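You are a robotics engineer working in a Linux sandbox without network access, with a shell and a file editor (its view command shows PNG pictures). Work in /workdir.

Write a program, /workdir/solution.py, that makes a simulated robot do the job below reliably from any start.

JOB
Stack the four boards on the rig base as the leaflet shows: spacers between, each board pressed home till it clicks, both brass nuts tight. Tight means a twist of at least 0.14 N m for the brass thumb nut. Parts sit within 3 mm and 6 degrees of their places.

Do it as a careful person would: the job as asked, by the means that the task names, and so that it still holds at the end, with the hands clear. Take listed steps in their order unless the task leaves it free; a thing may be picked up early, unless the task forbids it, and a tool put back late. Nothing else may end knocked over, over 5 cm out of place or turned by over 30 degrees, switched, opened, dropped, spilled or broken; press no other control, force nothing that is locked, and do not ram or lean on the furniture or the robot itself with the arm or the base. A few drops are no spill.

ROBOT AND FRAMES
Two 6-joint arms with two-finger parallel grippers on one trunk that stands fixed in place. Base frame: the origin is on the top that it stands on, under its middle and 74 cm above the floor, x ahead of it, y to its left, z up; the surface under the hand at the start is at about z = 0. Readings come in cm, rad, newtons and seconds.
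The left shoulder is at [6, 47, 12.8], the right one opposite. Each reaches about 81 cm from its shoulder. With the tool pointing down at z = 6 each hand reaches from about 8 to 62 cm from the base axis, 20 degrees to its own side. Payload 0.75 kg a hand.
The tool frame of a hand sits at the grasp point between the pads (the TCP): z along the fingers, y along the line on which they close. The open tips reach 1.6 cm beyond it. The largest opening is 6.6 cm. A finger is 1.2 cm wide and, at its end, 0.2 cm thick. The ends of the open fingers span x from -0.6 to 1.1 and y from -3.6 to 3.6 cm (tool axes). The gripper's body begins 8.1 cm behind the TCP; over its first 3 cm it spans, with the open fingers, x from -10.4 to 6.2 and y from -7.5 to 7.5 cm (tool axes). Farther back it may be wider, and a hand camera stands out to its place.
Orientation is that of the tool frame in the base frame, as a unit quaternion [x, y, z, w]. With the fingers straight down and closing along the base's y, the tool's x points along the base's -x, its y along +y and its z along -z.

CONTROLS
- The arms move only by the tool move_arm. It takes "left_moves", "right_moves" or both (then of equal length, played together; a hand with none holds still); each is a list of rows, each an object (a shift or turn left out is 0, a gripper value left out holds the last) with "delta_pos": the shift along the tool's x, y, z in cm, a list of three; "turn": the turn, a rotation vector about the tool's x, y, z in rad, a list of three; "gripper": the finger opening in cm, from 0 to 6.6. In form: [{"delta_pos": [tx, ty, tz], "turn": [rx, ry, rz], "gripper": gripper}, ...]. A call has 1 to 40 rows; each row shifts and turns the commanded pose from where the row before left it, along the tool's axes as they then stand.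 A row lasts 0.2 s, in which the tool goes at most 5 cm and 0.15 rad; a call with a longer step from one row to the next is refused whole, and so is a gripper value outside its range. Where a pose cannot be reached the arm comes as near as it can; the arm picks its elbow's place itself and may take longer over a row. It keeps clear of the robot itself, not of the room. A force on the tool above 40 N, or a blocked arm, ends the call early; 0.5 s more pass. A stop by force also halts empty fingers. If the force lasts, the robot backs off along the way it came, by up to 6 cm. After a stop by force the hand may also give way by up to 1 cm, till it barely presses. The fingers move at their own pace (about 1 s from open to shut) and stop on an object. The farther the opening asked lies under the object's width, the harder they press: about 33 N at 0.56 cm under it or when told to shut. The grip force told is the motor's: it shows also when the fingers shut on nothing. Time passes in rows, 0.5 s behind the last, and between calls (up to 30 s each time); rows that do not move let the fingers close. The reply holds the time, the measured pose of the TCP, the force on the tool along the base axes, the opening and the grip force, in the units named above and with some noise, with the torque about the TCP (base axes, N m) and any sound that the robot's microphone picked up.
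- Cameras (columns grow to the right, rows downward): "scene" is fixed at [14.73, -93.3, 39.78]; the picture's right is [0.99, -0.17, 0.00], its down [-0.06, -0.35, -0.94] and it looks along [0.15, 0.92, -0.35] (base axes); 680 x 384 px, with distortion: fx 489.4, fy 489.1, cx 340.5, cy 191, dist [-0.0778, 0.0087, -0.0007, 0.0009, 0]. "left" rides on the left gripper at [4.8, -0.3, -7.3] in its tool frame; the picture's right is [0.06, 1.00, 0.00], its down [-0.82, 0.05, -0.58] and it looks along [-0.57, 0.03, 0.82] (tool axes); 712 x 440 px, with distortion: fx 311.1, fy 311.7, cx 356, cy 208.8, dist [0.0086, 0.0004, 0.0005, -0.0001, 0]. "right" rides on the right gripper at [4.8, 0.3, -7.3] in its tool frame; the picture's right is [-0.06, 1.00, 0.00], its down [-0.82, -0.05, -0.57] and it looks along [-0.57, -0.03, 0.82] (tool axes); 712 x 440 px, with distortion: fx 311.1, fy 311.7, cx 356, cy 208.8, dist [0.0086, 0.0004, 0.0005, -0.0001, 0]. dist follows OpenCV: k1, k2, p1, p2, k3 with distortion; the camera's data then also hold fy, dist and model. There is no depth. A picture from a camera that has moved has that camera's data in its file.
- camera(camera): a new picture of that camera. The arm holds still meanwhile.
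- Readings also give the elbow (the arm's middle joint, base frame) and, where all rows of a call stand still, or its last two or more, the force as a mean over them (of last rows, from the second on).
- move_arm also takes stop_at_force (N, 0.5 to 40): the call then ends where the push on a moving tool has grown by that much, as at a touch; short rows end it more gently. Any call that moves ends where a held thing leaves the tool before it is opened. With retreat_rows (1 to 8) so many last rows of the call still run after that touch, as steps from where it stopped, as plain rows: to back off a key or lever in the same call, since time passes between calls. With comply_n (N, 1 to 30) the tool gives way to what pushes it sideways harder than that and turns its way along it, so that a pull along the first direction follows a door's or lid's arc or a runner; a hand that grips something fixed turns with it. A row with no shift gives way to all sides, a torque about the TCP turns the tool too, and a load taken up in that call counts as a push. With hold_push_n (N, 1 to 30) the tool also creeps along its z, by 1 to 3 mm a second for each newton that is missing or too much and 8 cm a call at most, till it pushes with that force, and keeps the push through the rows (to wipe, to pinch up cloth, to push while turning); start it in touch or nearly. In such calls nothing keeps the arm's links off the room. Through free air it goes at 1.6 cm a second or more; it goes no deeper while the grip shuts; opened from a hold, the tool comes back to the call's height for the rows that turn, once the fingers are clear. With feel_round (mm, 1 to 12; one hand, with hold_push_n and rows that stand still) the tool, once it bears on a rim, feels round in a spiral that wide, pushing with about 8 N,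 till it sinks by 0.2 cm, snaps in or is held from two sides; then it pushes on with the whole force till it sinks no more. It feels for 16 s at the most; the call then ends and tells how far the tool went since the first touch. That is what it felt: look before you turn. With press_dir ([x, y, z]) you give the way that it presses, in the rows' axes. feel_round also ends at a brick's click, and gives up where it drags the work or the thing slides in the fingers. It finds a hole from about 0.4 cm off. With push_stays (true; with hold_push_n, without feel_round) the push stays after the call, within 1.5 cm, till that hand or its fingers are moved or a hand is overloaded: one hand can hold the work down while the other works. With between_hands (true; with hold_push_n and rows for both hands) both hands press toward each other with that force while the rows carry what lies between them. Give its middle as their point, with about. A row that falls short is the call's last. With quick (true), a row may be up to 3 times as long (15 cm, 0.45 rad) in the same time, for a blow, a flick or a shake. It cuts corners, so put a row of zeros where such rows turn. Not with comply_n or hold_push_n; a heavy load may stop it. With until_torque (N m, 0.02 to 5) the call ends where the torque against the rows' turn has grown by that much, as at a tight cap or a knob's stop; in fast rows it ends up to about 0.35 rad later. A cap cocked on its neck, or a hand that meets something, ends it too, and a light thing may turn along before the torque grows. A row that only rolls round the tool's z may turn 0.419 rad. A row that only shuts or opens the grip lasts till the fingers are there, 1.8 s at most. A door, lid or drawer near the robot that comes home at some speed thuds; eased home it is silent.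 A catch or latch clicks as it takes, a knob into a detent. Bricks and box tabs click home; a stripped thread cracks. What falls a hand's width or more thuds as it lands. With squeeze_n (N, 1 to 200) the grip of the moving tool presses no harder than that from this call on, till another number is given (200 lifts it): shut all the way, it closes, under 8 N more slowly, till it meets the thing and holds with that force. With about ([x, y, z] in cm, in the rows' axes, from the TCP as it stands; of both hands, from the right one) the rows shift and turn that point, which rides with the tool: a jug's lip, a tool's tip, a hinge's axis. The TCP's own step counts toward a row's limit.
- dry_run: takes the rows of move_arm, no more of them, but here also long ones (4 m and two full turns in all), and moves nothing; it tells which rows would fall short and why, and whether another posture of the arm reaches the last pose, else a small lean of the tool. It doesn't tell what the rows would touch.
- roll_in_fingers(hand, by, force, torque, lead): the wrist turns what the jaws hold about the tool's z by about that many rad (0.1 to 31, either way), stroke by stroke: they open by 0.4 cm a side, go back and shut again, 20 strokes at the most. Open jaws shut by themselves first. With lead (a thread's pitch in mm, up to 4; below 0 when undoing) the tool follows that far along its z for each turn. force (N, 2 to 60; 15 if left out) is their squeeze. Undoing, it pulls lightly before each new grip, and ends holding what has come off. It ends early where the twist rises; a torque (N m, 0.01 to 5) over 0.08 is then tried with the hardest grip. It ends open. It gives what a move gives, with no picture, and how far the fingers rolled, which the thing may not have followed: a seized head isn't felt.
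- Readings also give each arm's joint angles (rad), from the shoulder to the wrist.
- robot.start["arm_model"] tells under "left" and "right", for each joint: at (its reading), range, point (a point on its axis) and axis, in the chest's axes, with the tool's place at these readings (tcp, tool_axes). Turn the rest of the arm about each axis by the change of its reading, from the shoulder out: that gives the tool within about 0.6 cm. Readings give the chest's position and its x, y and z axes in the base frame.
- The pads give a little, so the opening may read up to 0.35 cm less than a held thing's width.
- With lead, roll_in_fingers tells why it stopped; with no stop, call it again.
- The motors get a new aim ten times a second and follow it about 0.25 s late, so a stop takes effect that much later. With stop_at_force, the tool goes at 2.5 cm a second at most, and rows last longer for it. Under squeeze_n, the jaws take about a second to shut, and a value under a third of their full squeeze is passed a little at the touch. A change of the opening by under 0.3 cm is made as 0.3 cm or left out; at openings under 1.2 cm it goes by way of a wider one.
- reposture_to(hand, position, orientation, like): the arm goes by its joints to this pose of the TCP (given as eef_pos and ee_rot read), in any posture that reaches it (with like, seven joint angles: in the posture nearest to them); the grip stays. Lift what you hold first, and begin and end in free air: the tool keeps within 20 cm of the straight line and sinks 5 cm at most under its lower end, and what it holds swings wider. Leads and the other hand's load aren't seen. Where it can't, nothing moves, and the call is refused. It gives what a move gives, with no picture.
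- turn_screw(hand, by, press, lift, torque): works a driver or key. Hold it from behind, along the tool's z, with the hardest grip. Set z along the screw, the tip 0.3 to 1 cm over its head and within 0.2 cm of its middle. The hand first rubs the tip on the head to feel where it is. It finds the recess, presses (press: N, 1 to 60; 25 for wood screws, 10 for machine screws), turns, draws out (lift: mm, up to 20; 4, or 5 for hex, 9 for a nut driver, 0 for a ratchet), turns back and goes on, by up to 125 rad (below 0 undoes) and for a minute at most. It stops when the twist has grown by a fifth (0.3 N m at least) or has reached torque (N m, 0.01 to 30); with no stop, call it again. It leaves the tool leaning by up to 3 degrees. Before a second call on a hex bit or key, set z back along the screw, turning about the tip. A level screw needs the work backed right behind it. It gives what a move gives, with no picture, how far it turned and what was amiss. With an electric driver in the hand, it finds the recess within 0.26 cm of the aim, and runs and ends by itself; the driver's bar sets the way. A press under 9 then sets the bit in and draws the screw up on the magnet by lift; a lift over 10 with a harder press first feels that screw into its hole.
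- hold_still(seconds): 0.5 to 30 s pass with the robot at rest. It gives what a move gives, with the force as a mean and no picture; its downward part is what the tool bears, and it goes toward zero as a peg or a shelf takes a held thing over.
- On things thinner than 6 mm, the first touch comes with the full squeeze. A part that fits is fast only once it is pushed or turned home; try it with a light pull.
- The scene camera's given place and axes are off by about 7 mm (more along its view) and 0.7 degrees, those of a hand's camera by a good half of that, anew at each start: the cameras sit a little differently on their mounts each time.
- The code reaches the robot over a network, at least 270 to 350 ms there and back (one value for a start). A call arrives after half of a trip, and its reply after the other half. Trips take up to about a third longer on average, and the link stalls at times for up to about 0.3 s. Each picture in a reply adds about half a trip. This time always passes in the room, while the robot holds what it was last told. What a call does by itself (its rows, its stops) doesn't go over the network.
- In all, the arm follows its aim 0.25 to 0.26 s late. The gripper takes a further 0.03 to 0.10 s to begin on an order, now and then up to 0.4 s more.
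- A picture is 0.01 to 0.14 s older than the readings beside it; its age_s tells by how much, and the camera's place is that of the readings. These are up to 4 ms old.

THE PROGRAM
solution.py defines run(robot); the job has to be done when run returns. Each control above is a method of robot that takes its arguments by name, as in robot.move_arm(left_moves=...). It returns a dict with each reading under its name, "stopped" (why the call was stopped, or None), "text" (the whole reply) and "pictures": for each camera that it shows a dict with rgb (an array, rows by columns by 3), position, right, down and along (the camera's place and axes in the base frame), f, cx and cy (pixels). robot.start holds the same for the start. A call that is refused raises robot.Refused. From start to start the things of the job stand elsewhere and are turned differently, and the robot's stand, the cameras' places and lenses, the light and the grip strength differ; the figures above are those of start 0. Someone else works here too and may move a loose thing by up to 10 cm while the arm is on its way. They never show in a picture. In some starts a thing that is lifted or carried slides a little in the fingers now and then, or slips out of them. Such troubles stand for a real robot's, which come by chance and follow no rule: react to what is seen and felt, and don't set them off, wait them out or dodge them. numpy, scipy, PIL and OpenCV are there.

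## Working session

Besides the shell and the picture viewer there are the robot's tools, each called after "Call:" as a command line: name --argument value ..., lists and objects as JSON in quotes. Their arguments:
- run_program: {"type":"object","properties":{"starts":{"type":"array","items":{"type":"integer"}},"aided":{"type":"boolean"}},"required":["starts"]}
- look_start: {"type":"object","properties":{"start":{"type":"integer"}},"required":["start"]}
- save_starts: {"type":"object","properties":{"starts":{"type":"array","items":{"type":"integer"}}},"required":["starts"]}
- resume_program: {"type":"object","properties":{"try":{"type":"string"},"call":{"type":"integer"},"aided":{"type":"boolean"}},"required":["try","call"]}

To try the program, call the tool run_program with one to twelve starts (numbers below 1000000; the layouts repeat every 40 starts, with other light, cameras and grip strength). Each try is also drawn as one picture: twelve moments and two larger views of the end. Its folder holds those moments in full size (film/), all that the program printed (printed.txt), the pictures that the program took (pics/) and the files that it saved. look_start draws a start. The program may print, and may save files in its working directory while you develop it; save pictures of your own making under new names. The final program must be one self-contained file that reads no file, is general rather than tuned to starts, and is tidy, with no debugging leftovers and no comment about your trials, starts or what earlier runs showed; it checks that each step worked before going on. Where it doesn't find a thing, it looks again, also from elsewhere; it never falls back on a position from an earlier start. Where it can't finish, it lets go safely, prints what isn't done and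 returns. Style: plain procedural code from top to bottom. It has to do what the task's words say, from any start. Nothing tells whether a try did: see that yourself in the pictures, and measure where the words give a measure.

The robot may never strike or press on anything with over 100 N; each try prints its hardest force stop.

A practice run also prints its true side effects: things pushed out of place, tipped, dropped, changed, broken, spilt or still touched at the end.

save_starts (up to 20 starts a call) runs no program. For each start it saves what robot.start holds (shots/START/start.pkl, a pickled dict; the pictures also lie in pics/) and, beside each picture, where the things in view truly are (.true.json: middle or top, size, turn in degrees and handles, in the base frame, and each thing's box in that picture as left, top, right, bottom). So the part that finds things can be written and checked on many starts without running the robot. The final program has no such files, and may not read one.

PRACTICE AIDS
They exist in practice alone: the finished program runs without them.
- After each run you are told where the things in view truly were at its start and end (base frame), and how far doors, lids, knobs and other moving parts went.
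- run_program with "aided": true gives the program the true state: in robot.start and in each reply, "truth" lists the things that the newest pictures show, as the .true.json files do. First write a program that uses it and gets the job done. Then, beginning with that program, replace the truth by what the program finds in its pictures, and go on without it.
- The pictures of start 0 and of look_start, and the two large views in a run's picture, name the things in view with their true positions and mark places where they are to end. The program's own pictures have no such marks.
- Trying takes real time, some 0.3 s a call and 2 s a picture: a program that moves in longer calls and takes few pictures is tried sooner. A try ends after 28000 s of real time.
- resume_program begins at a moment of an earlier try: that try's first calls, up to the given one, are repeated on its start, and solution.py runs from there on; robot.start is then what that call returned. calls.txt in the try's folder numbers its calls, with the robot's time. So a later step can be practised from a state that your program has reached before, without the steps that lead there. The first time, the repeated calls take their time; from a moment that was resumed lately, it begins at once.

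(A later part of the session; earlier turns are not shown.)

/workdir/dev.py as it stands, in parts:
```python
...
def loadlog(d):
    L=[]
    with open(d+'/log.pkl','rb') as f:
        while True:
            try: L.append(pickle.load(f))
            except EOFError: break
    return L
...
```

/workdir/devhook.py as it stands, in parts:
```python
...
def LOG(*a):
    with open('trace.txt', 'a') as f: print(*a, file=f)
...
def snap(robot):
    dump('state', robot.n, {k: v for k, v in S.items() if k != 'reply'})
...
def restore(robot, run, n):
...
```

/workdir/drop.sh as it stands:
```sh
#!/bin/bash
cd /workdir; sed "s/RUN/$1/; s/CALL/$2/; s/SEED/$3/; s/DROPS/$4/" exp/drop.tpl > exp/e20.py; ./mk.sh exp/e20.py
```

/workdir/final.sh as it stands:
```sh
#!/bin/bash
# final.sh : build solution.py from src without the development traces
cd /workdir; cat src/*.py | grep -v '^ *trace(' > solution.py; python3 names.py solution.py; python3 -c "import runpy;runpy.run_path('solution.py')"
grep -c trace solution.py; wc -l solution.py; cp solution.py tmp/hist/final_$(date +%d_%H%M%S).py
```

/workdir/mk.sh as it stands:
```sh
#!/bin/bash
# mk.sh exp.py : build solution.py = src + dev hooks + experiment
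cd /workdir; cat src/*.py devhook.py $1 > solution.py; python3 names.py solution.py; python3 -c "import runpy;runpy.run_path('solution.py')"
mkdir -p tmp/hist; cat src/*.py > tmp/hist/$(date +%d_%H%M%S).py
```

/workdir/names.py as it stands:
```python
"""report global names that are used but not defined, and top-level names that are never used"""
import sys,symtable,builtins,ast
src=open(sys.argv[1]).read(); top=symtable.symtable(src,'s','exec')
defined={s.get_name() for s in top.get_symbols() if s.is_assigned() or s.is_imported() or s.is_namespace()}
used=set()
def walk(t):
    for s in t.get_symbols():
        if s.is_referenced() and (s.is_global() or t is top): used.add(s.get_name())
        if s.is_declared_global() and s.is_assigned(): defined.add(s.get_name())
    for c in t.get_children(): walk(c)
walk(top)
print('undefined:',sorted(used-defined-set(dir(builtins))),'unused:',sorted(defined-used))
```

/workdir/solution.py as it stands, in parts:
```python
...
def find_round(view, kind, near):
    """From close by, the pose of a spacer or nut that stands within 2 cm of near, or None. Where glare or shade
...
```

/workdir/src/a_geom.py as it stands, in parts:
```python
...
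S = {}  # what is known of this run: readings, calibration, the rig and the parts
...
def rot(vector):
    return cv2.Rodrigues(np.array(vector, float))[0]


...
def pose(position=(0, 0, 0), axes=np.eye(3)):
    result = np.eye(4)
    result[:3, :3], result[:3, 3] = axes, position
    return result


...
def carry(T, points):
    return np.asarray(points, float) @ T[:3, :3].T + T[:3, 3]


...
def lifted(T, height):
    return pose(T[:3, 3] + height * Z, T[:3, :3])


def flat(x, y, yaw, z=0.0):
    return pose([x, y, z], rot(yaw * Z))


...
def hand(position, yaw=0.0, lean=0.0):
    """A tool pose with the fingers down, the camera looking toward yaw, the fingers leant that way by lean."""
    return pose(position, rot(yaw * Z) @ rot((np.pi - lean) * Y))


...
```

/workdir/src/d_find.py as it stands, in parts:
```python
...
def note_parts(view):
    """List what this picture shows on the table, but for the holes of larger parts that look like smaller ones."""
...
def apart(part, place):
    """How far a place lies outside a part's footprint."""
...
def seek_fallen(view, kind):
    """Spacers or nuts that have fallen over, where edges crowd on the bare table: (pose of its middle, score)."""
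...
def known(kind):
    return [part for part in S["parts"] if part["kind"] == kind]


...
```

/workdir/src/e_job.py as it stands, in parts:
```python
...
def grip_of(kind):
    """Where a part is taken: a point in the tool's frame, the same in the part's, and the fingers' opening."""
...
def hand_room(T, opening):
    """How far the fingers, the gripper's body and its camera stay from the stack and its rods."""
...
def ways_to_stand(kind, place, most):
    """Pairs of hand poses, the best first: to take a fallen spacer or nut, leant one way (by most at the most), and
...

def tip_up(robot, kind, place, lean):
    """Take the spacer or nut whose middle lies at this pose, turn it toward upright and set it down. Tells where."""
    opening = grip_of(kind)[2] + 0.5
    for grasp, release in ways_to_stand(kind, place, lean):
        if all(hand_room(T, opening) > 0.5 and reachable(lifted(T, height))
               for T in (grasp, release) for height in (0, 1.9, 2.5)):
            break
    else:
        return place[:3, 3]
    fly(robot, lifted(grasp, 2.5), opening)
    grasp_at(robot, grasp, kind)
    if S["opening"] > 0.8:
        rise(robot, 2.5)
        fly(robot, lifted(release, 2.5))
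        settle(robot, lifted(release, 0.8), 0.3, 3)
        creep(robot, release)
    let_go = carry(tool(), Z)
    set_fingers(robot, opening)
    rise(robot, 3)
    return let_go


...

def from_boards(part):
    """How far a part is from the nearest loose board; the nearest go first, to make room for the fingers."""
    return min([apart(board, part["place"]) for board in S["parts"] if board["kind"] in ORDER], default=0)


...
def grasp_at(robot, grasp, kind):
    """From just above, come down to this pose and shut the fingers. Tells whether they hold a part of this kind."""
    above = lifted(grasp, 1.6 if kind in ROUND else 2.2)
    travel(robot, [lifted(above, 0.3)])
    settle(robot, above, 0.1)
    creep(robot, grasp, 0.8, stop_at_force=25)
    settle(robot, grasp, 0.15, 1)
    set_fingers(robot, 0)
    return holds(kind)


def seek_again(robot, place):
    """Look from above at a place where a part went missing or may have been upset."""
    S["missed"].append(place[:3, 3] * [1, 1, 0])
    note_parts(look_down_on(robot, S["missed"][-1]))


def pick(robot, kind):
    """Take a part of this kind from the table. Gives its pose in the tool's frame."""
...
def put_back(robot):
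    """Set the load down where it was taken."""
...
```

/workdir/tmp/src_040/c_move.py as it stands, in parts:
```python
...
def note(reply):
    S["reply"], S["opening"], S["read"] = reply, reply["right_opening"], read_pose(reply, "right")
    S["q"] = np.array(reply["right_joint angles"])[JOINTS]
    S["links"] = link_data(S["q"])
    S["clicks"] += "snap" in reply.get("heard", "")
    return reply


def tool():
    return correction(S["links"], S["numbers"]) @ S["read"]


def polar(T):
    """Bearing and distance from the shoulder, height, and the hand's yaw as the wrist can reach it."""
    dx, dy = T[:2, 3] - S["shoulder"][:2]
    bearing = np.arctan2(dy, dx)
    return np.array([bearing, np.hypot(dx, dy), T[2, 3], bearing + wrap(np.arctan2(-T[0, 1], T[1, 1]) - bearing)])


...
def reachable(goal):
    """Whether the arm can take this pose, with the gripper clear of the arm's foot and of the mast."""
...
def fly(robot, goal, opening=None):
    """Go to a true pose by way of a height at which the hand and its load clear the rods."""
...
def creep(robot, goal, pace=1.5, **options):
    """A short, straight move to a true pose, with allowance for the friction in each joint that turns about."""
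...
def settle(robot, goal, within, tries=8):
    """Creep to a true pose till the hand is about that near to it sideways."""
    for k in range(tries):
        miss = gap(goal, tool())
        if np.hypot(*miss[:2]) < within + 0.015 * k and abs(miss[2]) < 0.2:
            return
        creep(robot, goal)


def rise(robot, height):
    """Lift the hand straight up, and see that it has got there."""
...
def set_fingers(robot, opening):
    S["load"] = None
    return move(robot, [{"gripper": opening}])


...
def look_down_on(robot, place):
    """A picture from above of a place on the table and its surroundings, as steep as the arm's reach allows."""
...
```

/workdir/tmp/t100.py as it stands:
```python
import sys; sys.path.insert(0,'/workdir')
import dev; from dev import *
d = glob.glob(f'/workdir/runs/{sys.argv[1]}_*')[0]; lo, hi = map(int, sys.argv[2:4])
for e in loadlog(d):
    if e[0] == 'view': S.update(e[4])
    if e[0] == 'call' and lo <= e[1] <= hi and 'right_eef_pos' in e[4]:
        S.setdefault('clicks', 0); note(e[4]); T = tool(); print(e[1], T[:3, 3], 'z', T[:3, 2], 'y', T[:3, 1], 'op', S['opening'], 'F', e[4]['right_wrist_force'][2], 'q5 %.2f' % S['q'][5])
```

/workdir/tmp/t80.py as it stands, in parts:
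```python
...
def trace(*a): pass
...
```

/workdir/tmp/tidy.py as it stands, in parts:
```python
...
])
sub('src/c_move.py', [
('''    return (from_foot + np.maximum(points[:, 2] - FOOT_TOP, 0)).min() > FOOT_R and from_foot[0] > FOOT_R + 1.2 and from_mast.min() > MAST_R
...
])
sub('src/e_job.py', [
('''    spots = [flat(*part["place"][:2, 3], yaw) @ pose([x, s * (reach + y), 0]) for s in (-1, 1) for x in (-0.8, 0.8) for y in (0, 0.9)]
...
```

```bash
cd /workdir; grep '==\|stand_up\|MISSED\|!' runs/054*/trace.txt | cut -c1-130
```

```text
469 stand_up nut t 876.6
484 stand_up nut t 902.6
508 == PICKED after 43
513 == DROPPED from [ 17.   -21.97   5.8 ] [([18.6, -23.5, 0.9], 180)] known 0
515 stand_up nut t 970.1
   531 MISSED nut F [-1.3, 0.5, -6.5] Tz -0.03
537 stand_up nut t 1006.0
555 stand_up nut t 1037.7
564 == PICKED after 51
569 == DROPPED from [ 19.05 -28.47   6.36] [([19.2, -26.4, 0.9], 180)] known 1
   583 MISSED nut F [-1.6, 0.9, -5.8] Tz 0.01
589 stand_up nut t 1095.1
613 == PICKED after 44
618 == DROPPED from [ 18.06 -20.99   5.45] [([18.5, -20.9, 1.0], 52)] known 0
620 stand_up nut t 1147.8
642 == PICKED after 24
647 == DROPPED from [ 21.22 -28.3    6.02] [([21.3, -27.5, 1.2], 90)] known 0
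649 stand_up nut t 1211.9
672 == PICKED after 25
677 == DROPPED from [ 18.01 -24.73   5.41] [([18.0, -23.5, 1.0], 52)] known 0
679 stand_up nut t 1274.5
701 == PICKED after 24
706 == DROPPED from [ 15.54 -15.85   5.4 ] [([16.0, -15.7, 1.2], 90)] known 0
708 stand_up nut t 1328.4
  ! 712 move_arm None stopped in row 2 (right hand): the force on the tool passed its limit at 47 N (the readings are from after t
  ! 713 move_arm None stopped in row 3 (right hand): the force on the tool passed its limit at 45 N (the readings are from after t
  ! 715 move_arm None stopped in row 2 (right hand): the force on the tool passed its limit at 51 N (the readings are from after t
  ! 717 move_arm None stopped in row 2 (right hand): the force on the tool passed its limit at 48 N (the readings are from after t
  ! 719 move_arm None stopped in row 2 (right hand): the force on the tool passed its limit at 45 N (the readings are from after t
  ! 721 move_arm None stopped in row 2 (right hand): the force on the tool passed its limit at 42 N (the readings are from after t
  ! 722 move_arm None stopped in row 4 (right hand): the force on the tool passed its limit at 51 N (the readings are from after t
775 stand_up nut t 1472.7
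  ! 779 move_arm None stopped in row 2 (right hand): the force on the tool passed its limit at 59 N (the readings are from after t
  ! 780 move_arm None stopped in row 3 (right hand): the force on the tool passed its limit at 46 N (the readings are from after t
  ! 781 move_arm None stopped in row 3 (right hand): the force on the tool passed its limit at 43 N (the readings are from after t
  ! 782 move_arm None stopped in row 3 (right hand): the force on the tool passed its limit at 45 N (the readings are from after t
  ! 784 move_arm None stopped in row 2 (right hand): the force on the tool passed its limit at 47 N (the readings are from after t
  ! 786 move_arm None stopped in row 2 (right hand): the force on the tool passed its limit at 43 N (the readings are from after t
  ! 788 move_arm None stopped in row 2 (right hand): the force on the tool passed its limit at 43 N (the readings are from after t
  ! 789 move_arm None stopped in row 4 (right hand): the force on the tool passed its limit at 60 N (the readings are from after t
794 stand_up nut t 1510.2
  ! 798 move_arm None stopped in row 2 (right hand): the force on the tool passed its limit at 69 N (the readings are from after t
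  ! 799 move_arm None stopped in row 3 (right hand): the force on the tool passed its limit at 45 N (the readings are from after t
  ! 800 move_arm None stopped in row 3 (right hand): the force on the tool passed its limit at 40 N (the readings are from after t
  ! 803 move_arm None stopped in row 2 (right hand): the force on the tool passed its limit at 50 N (the readings are from after t
  ! 805 move_arm None stopped in row 2 (right hand): the force on the tool passed its limit at 47 N (the readings are from after t
  ! 807 move_arm None stopped in row 2 (right hand): the force on the tool passed its limit at 40 N (the readings are from after t
  ! 808 move_arm None stopped in row 4 (right hand): the force on the tool passed its limit at 51 N (the readings are from after t
813 stand_up nut t 1548.8
836 == PICKED after 130
841 == DROPPED from [ 23.58 -14.83   4.08] [([23.5, -14.4, 0.9], 0)] known 1
850 == PICKED after 9
```

```bash
cd /workdir; sed -n '/^706 ==/,/^836/p' runs/054*/trace.txt | grep -v '!' | cut -c1-150; python3 tmp/t100.py 054 709 716;  python3 tmp/t100.py 054 797 799; python3 tmp/t100.py 054 816 819; OMP_NUM_THREADS=1 python3 tmp/t97.py 054 710 725 | cut -c1-200; ls runs/054*/film | head -14
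```

```text
706 == DROPPED from [ 15.54 -15.85   5.4 ] [([16.0, -15.7, 1.2], 90)] known 0
708 stand_up nut t 1328.4
   710 fallen [(array([ 16.01, -15.75,   1.18]), array([ 0.98, -0.17,  0.  ]), np.float64(0.82))]
   727 fallen []
775 stand_up nut t 1472.7
   777 fallen [(array([ 16.  , -15.77,   1.18]), array([ 0.98, -0.17,  0.  ]), np.float64(0.81))]
   794 fallen []
794 stand_up nut t 1510.2
   796 fallen [(array([ 16.01, -15.71,   1.18]), array([ 0.98, -0.17,  0.  ]), np.float64(0.78))]
   813 fallen []
813 stand_up nut t 1548.8
   815 fallen [(array([ 16.1 , -15.74,   1.18]), array([ 0.98, -0.17,  0.  ]), np.float64(0.77))]
   828 fallen []
   830 round 0.78 31 [-0.03  0.02 -0.03]
836 == PICKED after 130
709 [ 15.73 -17.07  23.35] z [-0.01 -0.01 -1.  ] y [-0.95  0.31  0.01] op 6.6 F -5.1 q5 0.06
711 [ 17.04 -15.56   5.47] z [-0.54  0.11 -0.83] y [0.19 0.98 0.01] op 4.3 F 23.9 q5 0.91
712 [ 17.05 -15.42   5.45] z [-0.54  0.12 -0.83] y [0.19 0.98 0.02] op 4.3 F 1.9 q5 0.90
713 [ 17.11 -15.27   5.21] z [-0.53  0.13 -0.84] y [0.2  0.98 0.03] op 4.3 F 3.5 q5 0.90
714 [ 17.14 -15.24   5.1 ] z [-0.52  0.13 -0.84] y [0.2  0.98 0.03] op 4.3 F 36.6 q5 0.90
715 [ 17.13 -15.24   5.17] z [-0.52  0.13 -0.84] y [0.19 0.98 0.03] op 4.3 F 3.4 q5 0.90
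716 [ 17.15 -15.21   5.1 ] z [-0.52  0.14 -0.84] y [0.19 0.98 0.04] op 4.3 F 33.8 q5 0.89
797 [ 16.98 -15.5    5.36] z [-0.54  0.11 -0.83] y [0.19 0.98 0.01] op 4.3 F 32.6 q5 0.91
798 [ 16.95 -15.33   5.32] z [-0.54  0.12 -0.84] y [0.19 0.98 0.02] op 4.3 F 1.0 q5 0.91
799 [ 16.95 -15.28   5.2 ] z [-0.53  0.13 -0.84] y [0.19 0.98 0.03] op 4.3 F 3.8 q5 0.90
816 [ 16.15 -16.03   4.52] z [-0.56  0.09 -0.82] y [-0.18 -0.98  0.01] op 4.3 F 3.6 q5 -2.24
817 [ 16.15 -15.84   3.78] z [-0.56  0.09 -0.82] y [-0.18 -0.98  0.01] op 4.3 F 3.9 q5 -2.26
818 [ 16.17 -15.4    2.18] z [-0.55  0.1  -0.83] y [-0.17 -0.99 -0.01] op 4.3 F 3.5 q5 -2.29
819 [ 16.1  -15.8    2.15] z [-0.56  0.1  -0.82] y [-0.16 -0.99 -0.  ] op 4.3 F -3.1 q5 -2.30
710 stand_up [ 16.  -15.7   1.2] 90 ang 11 fit [ 16.   -15.8    1.18] 90 0.79 c 0.38 seek [(array([ 16.01, -15.75]), 0.82)]
00_755s.png
01_796s.png
02_884s.png
03_931s.png
04_980s.png
05_1088s.png
06_1146s.png
07_1275s.png
08_1342s.png
09_1415s.png
10_1574s.png
11_1632s.png
```

View /workdir/runs/054_start1414/film.png

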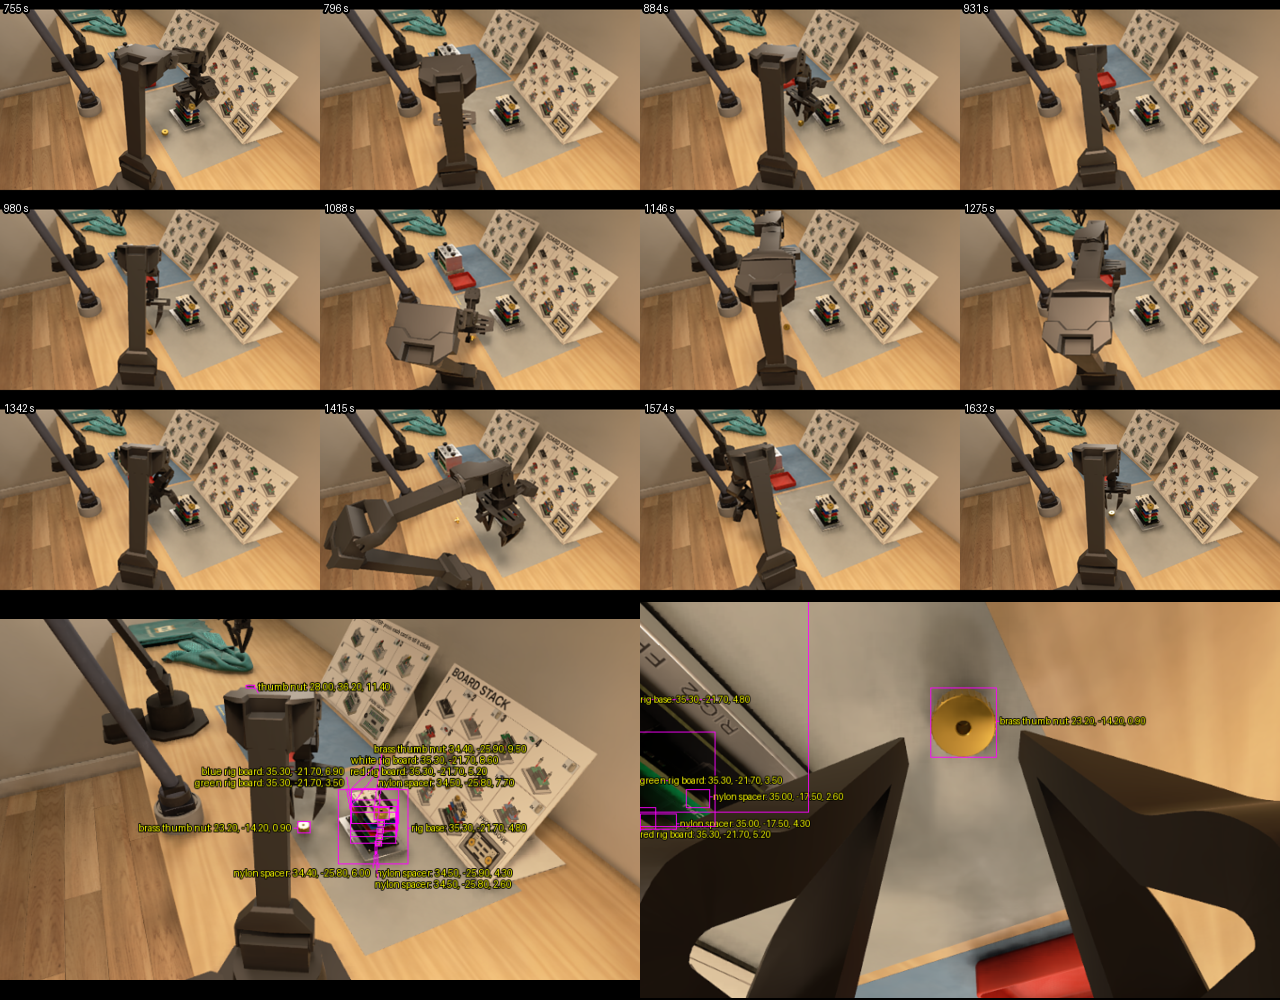

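```bash
cd /workdir; python3 - <<'EOF'
p='src/e_job.py'; s=open(p).read()
old=s[s.index('def tip_up'):s.index('def from_boards')]
new='''def has_room(T, opening):
    """Whether the hand can come down to a leaning pose with its wrist, too, clear of the stack."""
    with_wrist = [T @ pose(back * np.array([-0.6, 0, -1])) for back in (0, 2, 4)]
    return (all(hand_room(U, opening) > 0.5 for U in with_wrist) and
            all(reachable(lifted(T, height)) for height in (0, 1.9, 2.5)))


def tip_up(robot, kind, place, lean):
    """Take the spacer or nut whose middle lies at this pose, turn it toward upright and set it down. Tells where."""
    opening, spot = grip_of(kind)[2] + 0.5, place[:3, 3]
    for grasp, release in ways_to_stand(kind, place, lean):
        if has_room(grasp, opening) and has_room(release, opening):
            fly(robot, lifted(grasp, 2.5), opening)
            grasp_at(robot, grasp, kind)
            if 0.8 < S["opening"] < opening - 0.5:
                rise(robot, 2.5)
                fly(robot, lifted(release, 2.5))
                settle(robot, lifted(release, 0.8), 0.3, 3)
                creep(robot, release)
                spot = carry(release, Z)
            set_fingers(robot, opening)
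            rise(robot, 3)
            break
    return spot


def stand_up(robot, kind, spot):
    """Tip up the spacer or nut that lies at this spot till it is seen to stand; the tries differ in view and lean."""
    for aside, lean in ((0, 0.6), (-3, 0.6), (0, 0.2), (3, 0.2), (0, 0.6), (-3, 0.2)):
        view = look_down_on(robot, spot + aside * Y)
        note_parts(view)
        if known(kind):
            return
        near = [(place, score) for place, score in seek_fallen(view, kind) if np.linalg.norm(place[:3, 3] - spot) < 5]
        trace("fallen", [(f[0][:3, 3], f[0][:3, 2], round(f[1], 2)) for f in near])
        if near:
            spot = tip_up(robot, kind, max(near, key=lambda fit: fit[1])[0], lean)


'''
s=s.replace(old,new)
s=s.replace('''    settle(robot, above, 0.1)
    creep(robot, grasp, 0.8''','''    settle(robot, above, 0.1)
    if S["reply"]["stopped"]:
        return False
    creep(robot, grasp, 0.8''')
open(p,'w').write(s)
p='src/c_move.py'; s=open(p).read()
s=s.replace('''    """Creep to a true pose till the hand is about that near to it sideways."""''','''    """Creep to a true pose till the hand is about that near to it sideways, or meets something."""''')
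s=s.replace('''and abs(miss[2]) < 0.2:
            return
        creep(robot, goal)
''','''and abs(miss[2]) < 0.2 or creep(robot, goal)["stopped"]:
            return
''')
open(p,'w').write(s)
EOF
grep -n -A8 '^def settle' src/c_move.py; OMP_NUM_THREADS=1 python3 - <<'EOF'
import sys; sys.path.insert(0,'/workdir')
import dev; from dev import *
from collections import Counter
for e in loadlog(glob.glob('/workdir/runs/054_*')[0]):
    if e[0]=='view' and e[1]==710: S.update(e[4])
    if e[0]=='call' and e[1]==711: r=e[4]
note(r); print('at the touch', [round(hand_room(tool() @ pose(b*np.array([-.6,0,-1])),4.3),1) for b in (0,2,4)])
rng=np.random.default_rng(0); C=Counter(); bad=[]
for k in range(120):
    p=S['rig'][:3,3]+[rng.uniform(-20,-6.2),rng.uniform(-10,10),0]; tilt=rng.choice([.91,np.pi/2,np.pi/2,np.pi]); h={.91:1.21,np.pi/2:1.18,np.pi:.46}[tilt]
    place=flat(*p[:2],rng.uniform(-3,3),h)@pose(axes=rot(tilt*Y))
    w=next(((g,r) for g,r in ways_to_stand('nut',place,.6) if has_room(g,4.3) and has_room(r,4.3)),None)
    res='none' if w is None else 'aside' if np.allclose(w[0][:3,:3],w[1][:3,:3]) else 'turn'
    C[res]+=1
    if w is None: bad.append((p-S['rig'][:3,3])[:2].round(0).tolist()+[round(tilt,1)])
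print(C,bad)
EOF
./drop.sh 054_start1414 708 12 8
```

```text
158:def settle(robot, goal, within, tries=8):
159-    """Creep to a true pose till the hand is about that near to it sideways, or meets something."""
160-    for k in range(tries):
161-        miss = gap(goal, tool())
162-        if np.hypot(*miss[:2]) < within + 0.015 * k and abs(miss[2]) < 0.2 or creep(robot, goal)["stopped"]:
163-            return
164-
165-
166-def rise(robot, height):
at the touch [np.float64(0.4), np.float64(-0.8), np.float64(-0.8)]
Counter({'turn': 101, 'aside': 17, 'none': 2}) [[-6.0, 6.0, np.float64(0.9)], [-8.0, 1.0, np.float64(1.6)]]
undefined: [] unused: ['copy', 'own', 'time']
```

Call:
resume_program --try "054_start1414" --call 708 --aided true

```text
start 1414: the program ran to its end; ended at 1935 s after 304 calls; force stops 0; side effects: none; picture: runs/055_start1414/film.png
truly, at the start (base frame, cm): nylon spacer middle [24.2, -13.6, 0.8], turned 129.0 degrees; nylon spacer middle [21.5, -32.3, 0.8], turned -97.0 degrees; nylon spacer middle [18.6, -10.0, 0.8], turned -93.0 degrees; nylon spacer middle [28.1, -29.3, 0.8], turned -112.0 degrees; nylon spacer middle [18.8, -37.4, 0.8], turned -109.0 degrees; nylon spacer middle [38.1, 6.1, 0.8], turned -88.0 degrees; nylon spacer middle [38.2, -31.8, 0.8], turned -105.0 degrees; green rig board middle [41.4, -42.2, 1.1], turned -87.0 degrees; red rig board middle [34.4, -5.7, 1.1], turned -78.0 degrees; blue rig board middle [32.8, -39.5, 1.1], turned -84.0 degrees; white rig board middle [42.8, -4.2, 1.1], turned -90.0 degrees; brass thumb nut middle [26.5, -19.0, 0.9], turned 17.0 degrees; brass thumb nut middle [23.6, -26.6, 0.9], turned -150.0 degrees; red tray middle [28.3, 11.4, 1.3], turned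 -90.0 degrees; thumb nut middle [28.0, 21.8, 11.4], turned -90.0 degrees; rig base middle [35.5, -22.0, 4.8], turned -90.0 degrees
truly, at the end (base frame, cm): nylon spacer middle [34.9, -17.8, 4.3], turned 66.0 degrees; nylon spacer middle [34.9, -26.2, 4.3], turned -138.0 degrees; nylon spacer middle [34.8, -26.2, 7.7], turned -165.0 degrees; nylon spacer middle [34.9, -17.8, 2.6], turned -136.0 degrees; nylon spacer middle [34.9, -26.2, 6.0], turned -143.0 degrees; nylon spacer middle [34.9, -26.2, 2.6], turned -145.0 degrees; green rig board middle [35.5, -22.0, 3.5], turned -90.0 degrees; red rig board middle [35.5, -22.0, 5.2], turned -90.0 degrees; blue rig board middle [35.5, -22.0, 6.9], turned -90.0 degrees; white rig board middle [35.5, -22.0, 8.6], turned -90.0 degrees; brass thumb nut middle [34.9, -26.2, 9.5], turned 6.0 degrees; brass thumb nut middle [16.2, -23.3, 0.9], turned 157.0 degrees; thumb nut middle [28.0, 36.2, 11.4], turned -90.0 degrees; cage lid middle [28.0, 29.0, 11.5], turned -90.0 degrees; processor card middle [28.0, 33.2, 6.6], turned -90.0 degrees; rig base middle [35.5, -22.0, 4.8], turned -90.0 degrees
```

```bash
cd /workdir; grep '==\|MISSED\|!' runs/055*/trace.txt | cut -c1-110; grep 'put_on spacer' runs/037_start1538/trace.txt
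cat > exp/drops.tpl <<'EOF'

def run(robot):
    robot = restore(robot, 'RUN', CALL)
    rng = np.random.default_rng(SEED)
    def odd(): return [(t['centre'], t['tilt']) for t in robot.truth if 'spacer' in t['name'] and t['centre'][2] < 1.5]
    S['parts'] = [p for p in S['parts'] if p['kind'] != 'spacer'] + known('spacer')[:1]
    try:
        for k in range(DROPS + 1):
            n0 = robot.n
            try: held = pick(robot, 'spacer')
            except Lost:
                at = tool(); set_fingers(robot, 2.5); rise(robot, 2); seek_again(robot, at); LOG('== slipped', odd()); continue
            LOG(robot.n, '== PICKED after', robot.n - n0)
            if k == DROPS: put_back(robot); break
            while True:
                p = S['rig'][:3, 3] + [rng.uniform(-19, -7), rng.uniform(-12, 12), rng.uniform(4, 7)]
                goal = hand(p, polar(pose(p))[0] + rng.uniform(-2, 2), rng.choice([-1, 1]) * rng.uniform(0.4, 0.7))
                if has_room(goal, 3.5) and min(apart(q, goal) for q in S['parts']) > 2.5: break
            fly(robot, goal); set_fingers(robot, 2.5); rise(robot, 3)
            seek_again(robot, pose(p + [*rng.uniform(-3, 3, 2), 0])); S['missed'] = S['missed'][-1:]
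            LOG(robot.n, '== DROPPED from', p, odd(), 'known', len(known('spacer')))
    except Exception: LOG('== FAIL', traceback.format_exc()[-70:].strip(), odd())
    snap(robot)
EOF
```

```text
735 == PICKED after 27
740 == DROPPED from [ 18.71 -13.92   4.57] [([19.7, -13.9, 0.9], 0)] known 1
747 == PICKED after 7
752 == DROPPED from [ 18.81 -23.45   5.36] [([19.3, -23.0, 0.9], 0)] known 1
761 == PICKED after 9
766 == DROPPED from [ 28.45 -14.35   6.64] [([25.8, -12.5, 0.9], 180)] known 0
   782 MISSED nut F [-0.2, 2.0, -3.8] Tz 0.03
811 == PICKED after 45
816 == DROPPED from [ 20.91 -27.01   6.38] [([21.1, -29.8, 1.2], 90)] known 0
842 == PICKED after 26
847 == DROPPED from [ 15.48 -13.94   4.41] [([15.7, -14.4, 1.0], 52)] known 0
874 == PICKED after 27
879 == DROPPED from [ 23.01 -14.65   4.85] [([20.8, -15.1, 0.9], 180)] known 0
967 == PICKED after 88
972 == DROPPED from [ 26.41 -17.58   6.85] [([26.0, -16.9, 1.2], 90)] known 0
996 == PICKED after 24
1001 == DROPPED from [ 16.63 -23.68   6.29] [([16.4, -23.4, 0.9], 0)] known 1
1008 == PICKED after 7
32 put_on spacer -1 t 65.9
51 put_on spacer 1 t 97.5
97 put_on spacer -1 t 175.4
115 put_on spacer 1 t 206.4
161 put_on spacer -1 t 283.1
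189 put_on spacer 1 t 335.7
234 put_on spacer -1 t 412.4
256 put_on spacer 1 t 447.7
```

```bash
cd /workdir; sed "s/RUN/037_start1538/; s/CALL/256/; s/SEED/2/; s/DROPS/10/" exp/drops.tpl > exp/e21.py; ./mk.sh exp/e21.py
```

```text
undefined: [] unused: ['copy', 'own', 'time']
```

Call:
resume_program --try "037_start1538" --call 256 --aided true

```text
start 1538: the program ran to its end; ended at 1219 s after 362 calls; force stops 0; side effects: none; picture: runs/056_start1538/film.png
truly, at the start (base frame, cm): nylon spacer middle [20.7, -22.0, 0.8], turned -64.0 degrees; nylon spacer middle [19.9, -34.2, 0.8], turned -122.0 degrees; nylon spacer middle [20.6, -38.1, 0.8], turned -58.0 degrees; nylon spacer middle [16.0, -39.5, 0.8], turned -78.0 degrees; nylon spacer middle [34.7, -53.4, 0.8], turned -51.0 degrees; green rig board middle [37.8, -42.1, 1.1], turned -77.0 degrees; red rig board middle [28.2, -7.8, 1.1], turned -76.0 degrees; blue rig board middle [28.3, -41.4, 1.1], turned -99.0 degrees; white rig board middle [38.8, -10.8, 1.1], turned -92.0 degrees; brass thumb nut middle [16.8, -27.7, 0.9], turned -100.0 degrees; brass thumb nut middle [20.9, -29.4, 0.9], turned -90.0 degrees; thumb nut middle [23.0, 31.2, 11.4], turned -90.0 degrees; card stand middle [22.0, 39.0, 2.2], turned -90.0 degrees; processor card middle [23.0, 28.2, 6.6], turned -90.0 degrees; cage lid middle [23.0, 24.0, 11.5], turned -90.0 degrees; new card middle [23.0, 25.4, 6.6], turned -90.0 degrees
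truly, at the end (base frame, cm): nylon spacer middle [24.1, -16.8, 0.8], turned -92.0 degrees; green rig board middle [30.5, -27.0, 3.5], turned -90.0 degrees; red rig board middle [30.5, -27.0, 5.2], turned -90.0 degrees; blue rig board middle [30.5, -27.0, 6.9], turned -90.0 degrees; white rig board middle [38.8, -10.8, 1.1], turned -92.0 degrees; brass thumb nut middle [16.9, -27.5, 0.9], turned -100.0 degrees; brass thumb nut middle [20.9, -29.4, 0.9], turned -90.0 degrees; rig base middle [30.5, -27.0, 4.8], turned -90.0 degrees; red tray middle [23.3, 6.4, 1.3], turned -90.0 degrees; thumb nut middle [23.0, 31.2, 11.4], turned -90.0 degrees; card stand middle [22.0, 39.0, 2.2], turned -90.0 degrees; processor card middle [23.0, 28.2, 6.6], turned -90.0 degrees; cage lid middle [23.0, 24.0, 11.5], turned -90.0 degrees; new card middle [23.0, 25.4, 6.6], turned -90.0 degrees; leaflet middle [59.0, 24.0, 13.3], turned -90.0 degrees; program card middle [23.0, 22.6, 6.6], turned -90.0 degrees
```

```bash
cd /workdir; grep '==\|MISSED\|!' runs/056*/trace.txt | cut -c1-110
```

```text
265 == PICKED after 9
270 == DROPPED from [ 14.52 -31.64   6.44] [([14.2, -30.3, 0.6], 90)] known 0
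295 == PICKED after 25
300 == DROPPED from [ 14.68 -23.03   5.69] [([14.8, -21.2, 0.8], 0)] known 1
307 == PICKED after 7
312 == DROPPED from [ 18.98 -15.59   6.05] [([17.8, -16.1, 0.6], 90)] known 0
337 == PICKED after 25
342 == DROPPED from [ 16.64 -17.39   5.84] [([13.2, -13.7, 0.8], 180)] known 1
349 == PICKED after 7
354 == DROPPED from [ 19.4  -17.12   6.6 ] [([22.2, -18.7, 0.8], 0)] known 1
361 == PICKED after 7
366 == DROPPED from [ 18.64 -15.58   4.13] [([15.6, -14.5, 0.6], 90)] known 0
392 == PICKED after 26
397 == DROPPED from [ 12.42 -27.52   5.77] [([11.6, -21.9, 0.6], 90)] known 0
472 == PICKED after 75
477 == DROPPED from [ 21.33 -15.7    4.04] [([21.6, -16.4, 0.6], 90)] known 0
504 == PICKED after 27
509 == DROPPED from [ 14.78 -15.45   5.04] [([14.1, -12.7, 0.6], 90)] known 0
582 == PICKED after 73
587 == DROPPED from [ 22.09 -15.85   4.51] [([23.9, -17.0, 0.6], 90)] known 0
614 == PICKED after 27
```

```bash
cd /workdir; ./final.sh; awk 'length > 120 {print FILENAME": "FNR": "length}' solution.py; grep -n 'open(\|truth\|pickle\|LOG' solution.py; cp solution.py tmp/final_057.py; rm -rf tmp/src_057; cp -r src tmp/src_057; sed -n '/^def edge_score/,/^def known/p' solution.py
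```

```text
undefined: [] unused: ['run']
1
1439 solution.py
def edge_score(view, kind, place, shifts):
    """How well the contour of a spacer or nut lies on edges of any colour, from 0 to 1, at each shift from place."""
    eye = carry(inverse(place), view["camera"][:3, 3])
    outline = contour(kind, eye)
    outward = np.cross(outline[:, 3:6], eye)
    outward *= (0.09 * np.sign((outward * outline[:, 6:9]).sum(1)) / np.linalg.norm(outward, axis=1))[:, None]
    pixels = [project(view, view["camera"], carry(place, outline[:, :3] + step) + shifts[:, None])
              for step in (-outward, outward)]
    change = np.log(12 + sample(view["rgb"], pixels[1])) - np.log(12 + sample(view["rgb"], pixels[0]))
    edge = np.linalg.norm(change, axis=2) / np.where(outline[:, 9] < 0, 1.0, 0.4)  # a bore's edge is the starker one
    return (np.minimum(edge, 1) * is_clear(view, pixels[1])).mean(1)


def fit_resting(view, kind, spot, tilts):
    """Of all the ways in which a spacer or nut can rest near this spot at one of these tilts, the one that fits the
    picture best; in doubt it stands upright. Gives the pose of its middle, and its score."""
    size, steps, fits = ROUND[kind], np.arange(-1.4, 1.41, 0.1), []
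    middle, shifts = pose((size["high"] + size["hem"]) / 2 * Z), np.array(list(product(steps, steps, [0])))
    for tilt in tilts:
        height = 0.93 * size["r"] * np.sin(tilt) + (size["high"] - size["hem"]) / 2 * abs(np.cos(tilt))
        for heading in np.arange(36 if 0 < tilt < np.pi else 1) * np.pi / 18:
            place = spot @ flat(0, 0, heading, height if tilt else middle[2, 3]) @ pose(axes=rot(tilt * Y))
            score = edge_score(view, kind, place @ inverse(middle), shifts)
            fits.append((pose(shifts[score.argmax()]) @ place, score.max() + 0.02 * (tilt == 0)))
    return max(fits, key=lambda fit: fit[1])


def seek_fallen(view, kind):
    """Spacers or nuts that have fallen over, where edges crowd on the bare table: (pose of its middle, score)."""
    radius, scale, table = ROUND[kind]["r"], 8, dict(view, clear=view["clear"].copy())
    hide(table, carry(S["rig"], box(PLATE_HALF, 0, PLATE_TOP)))
    hide(table, carry(S["rig"], box(RIG_HALF, 0, stack_top() + LEVEL)))
    image, valid, corner = top_view(table, radius, scale, half=22)
    image = cv2.GaussianBlur(np.log(image + 12), (0, 0), 1.0)
    dx, dy = np.gradient(image, axis=(0, 1)) * valid[..., None]
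    xx, xy, yy = (cv2.GaussianBlur(m.sum(2), (0, 0), 0.7 * radius * scale) for m in (dx * dx, dx * dy, dy * dy))
    crowded = np.sqrt(np.maximum((xx + yy) / 2 - np.hypot((xx - yy) / 2, xy), 0))  # a straight edge counts for nothing
    crowded -= 2 * np.sort(round_about(crowded, (2 * radius + 0.6) * scale), 0)[3]
    unlike_table = np.linalg.norm(image - np.median(image[valid], 0), axis=2)
    crowded *= np.sort(round_about(unlike_table, (radius + 1.2) * scale), 0)[5] < 0.7
    crowded *= cv2.erode(valid.astype(np.uint8), np.ones((2 * scale + 1,) * 2))
    spots = [flat(*(corner + top / scale), 0) for top in peaks(crowded - 0.015, 40, 2 * scale + 1)]
    spots = [spot for spot in spots if in_work_area(spot) and
             all(apart(part, spot) > 0.6 for part in S["parts"] if part["kind"] != "spacer")]
    fits = [fit_resting(table, kind, spot, ROUND[kind]["tilts"]) for spot in spots[:6]]
    return [(place, score) for place, score in fits
            if score > 0.66 and place[2, 2] < 0.9 and contrast(view, kind, place, 0.6 * radius, radius + 0.6) > 0.1]


def known(kind):
```

```bash
cd /workdir && cmp solution.py tmp/final_057.py && wc -l solution.py && python3 -c "import ast;ast.parse(open('solution.py').read());print('ok')" && ls
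```

```text
1439 solution.py
ok
an1.py
an2.py
an3.py
ba1.py
ba2.py
ba3.py
ba4.py
ba5.py
base0.py
cal1.py
cal2.py
dev.py
devhook.py
drop.sh
ex1.py
ex2.py
ex3.py
ex4.py
exp
final.sh
fing.py
geo.py
kin.py
lib0.py
mk.sh
mont.py
names.py
pics
plot.py
prof.py
runs
sfm.py
shots
solution.py
src
start0
tab.py
tab2.py
tmp
zoom.py
```

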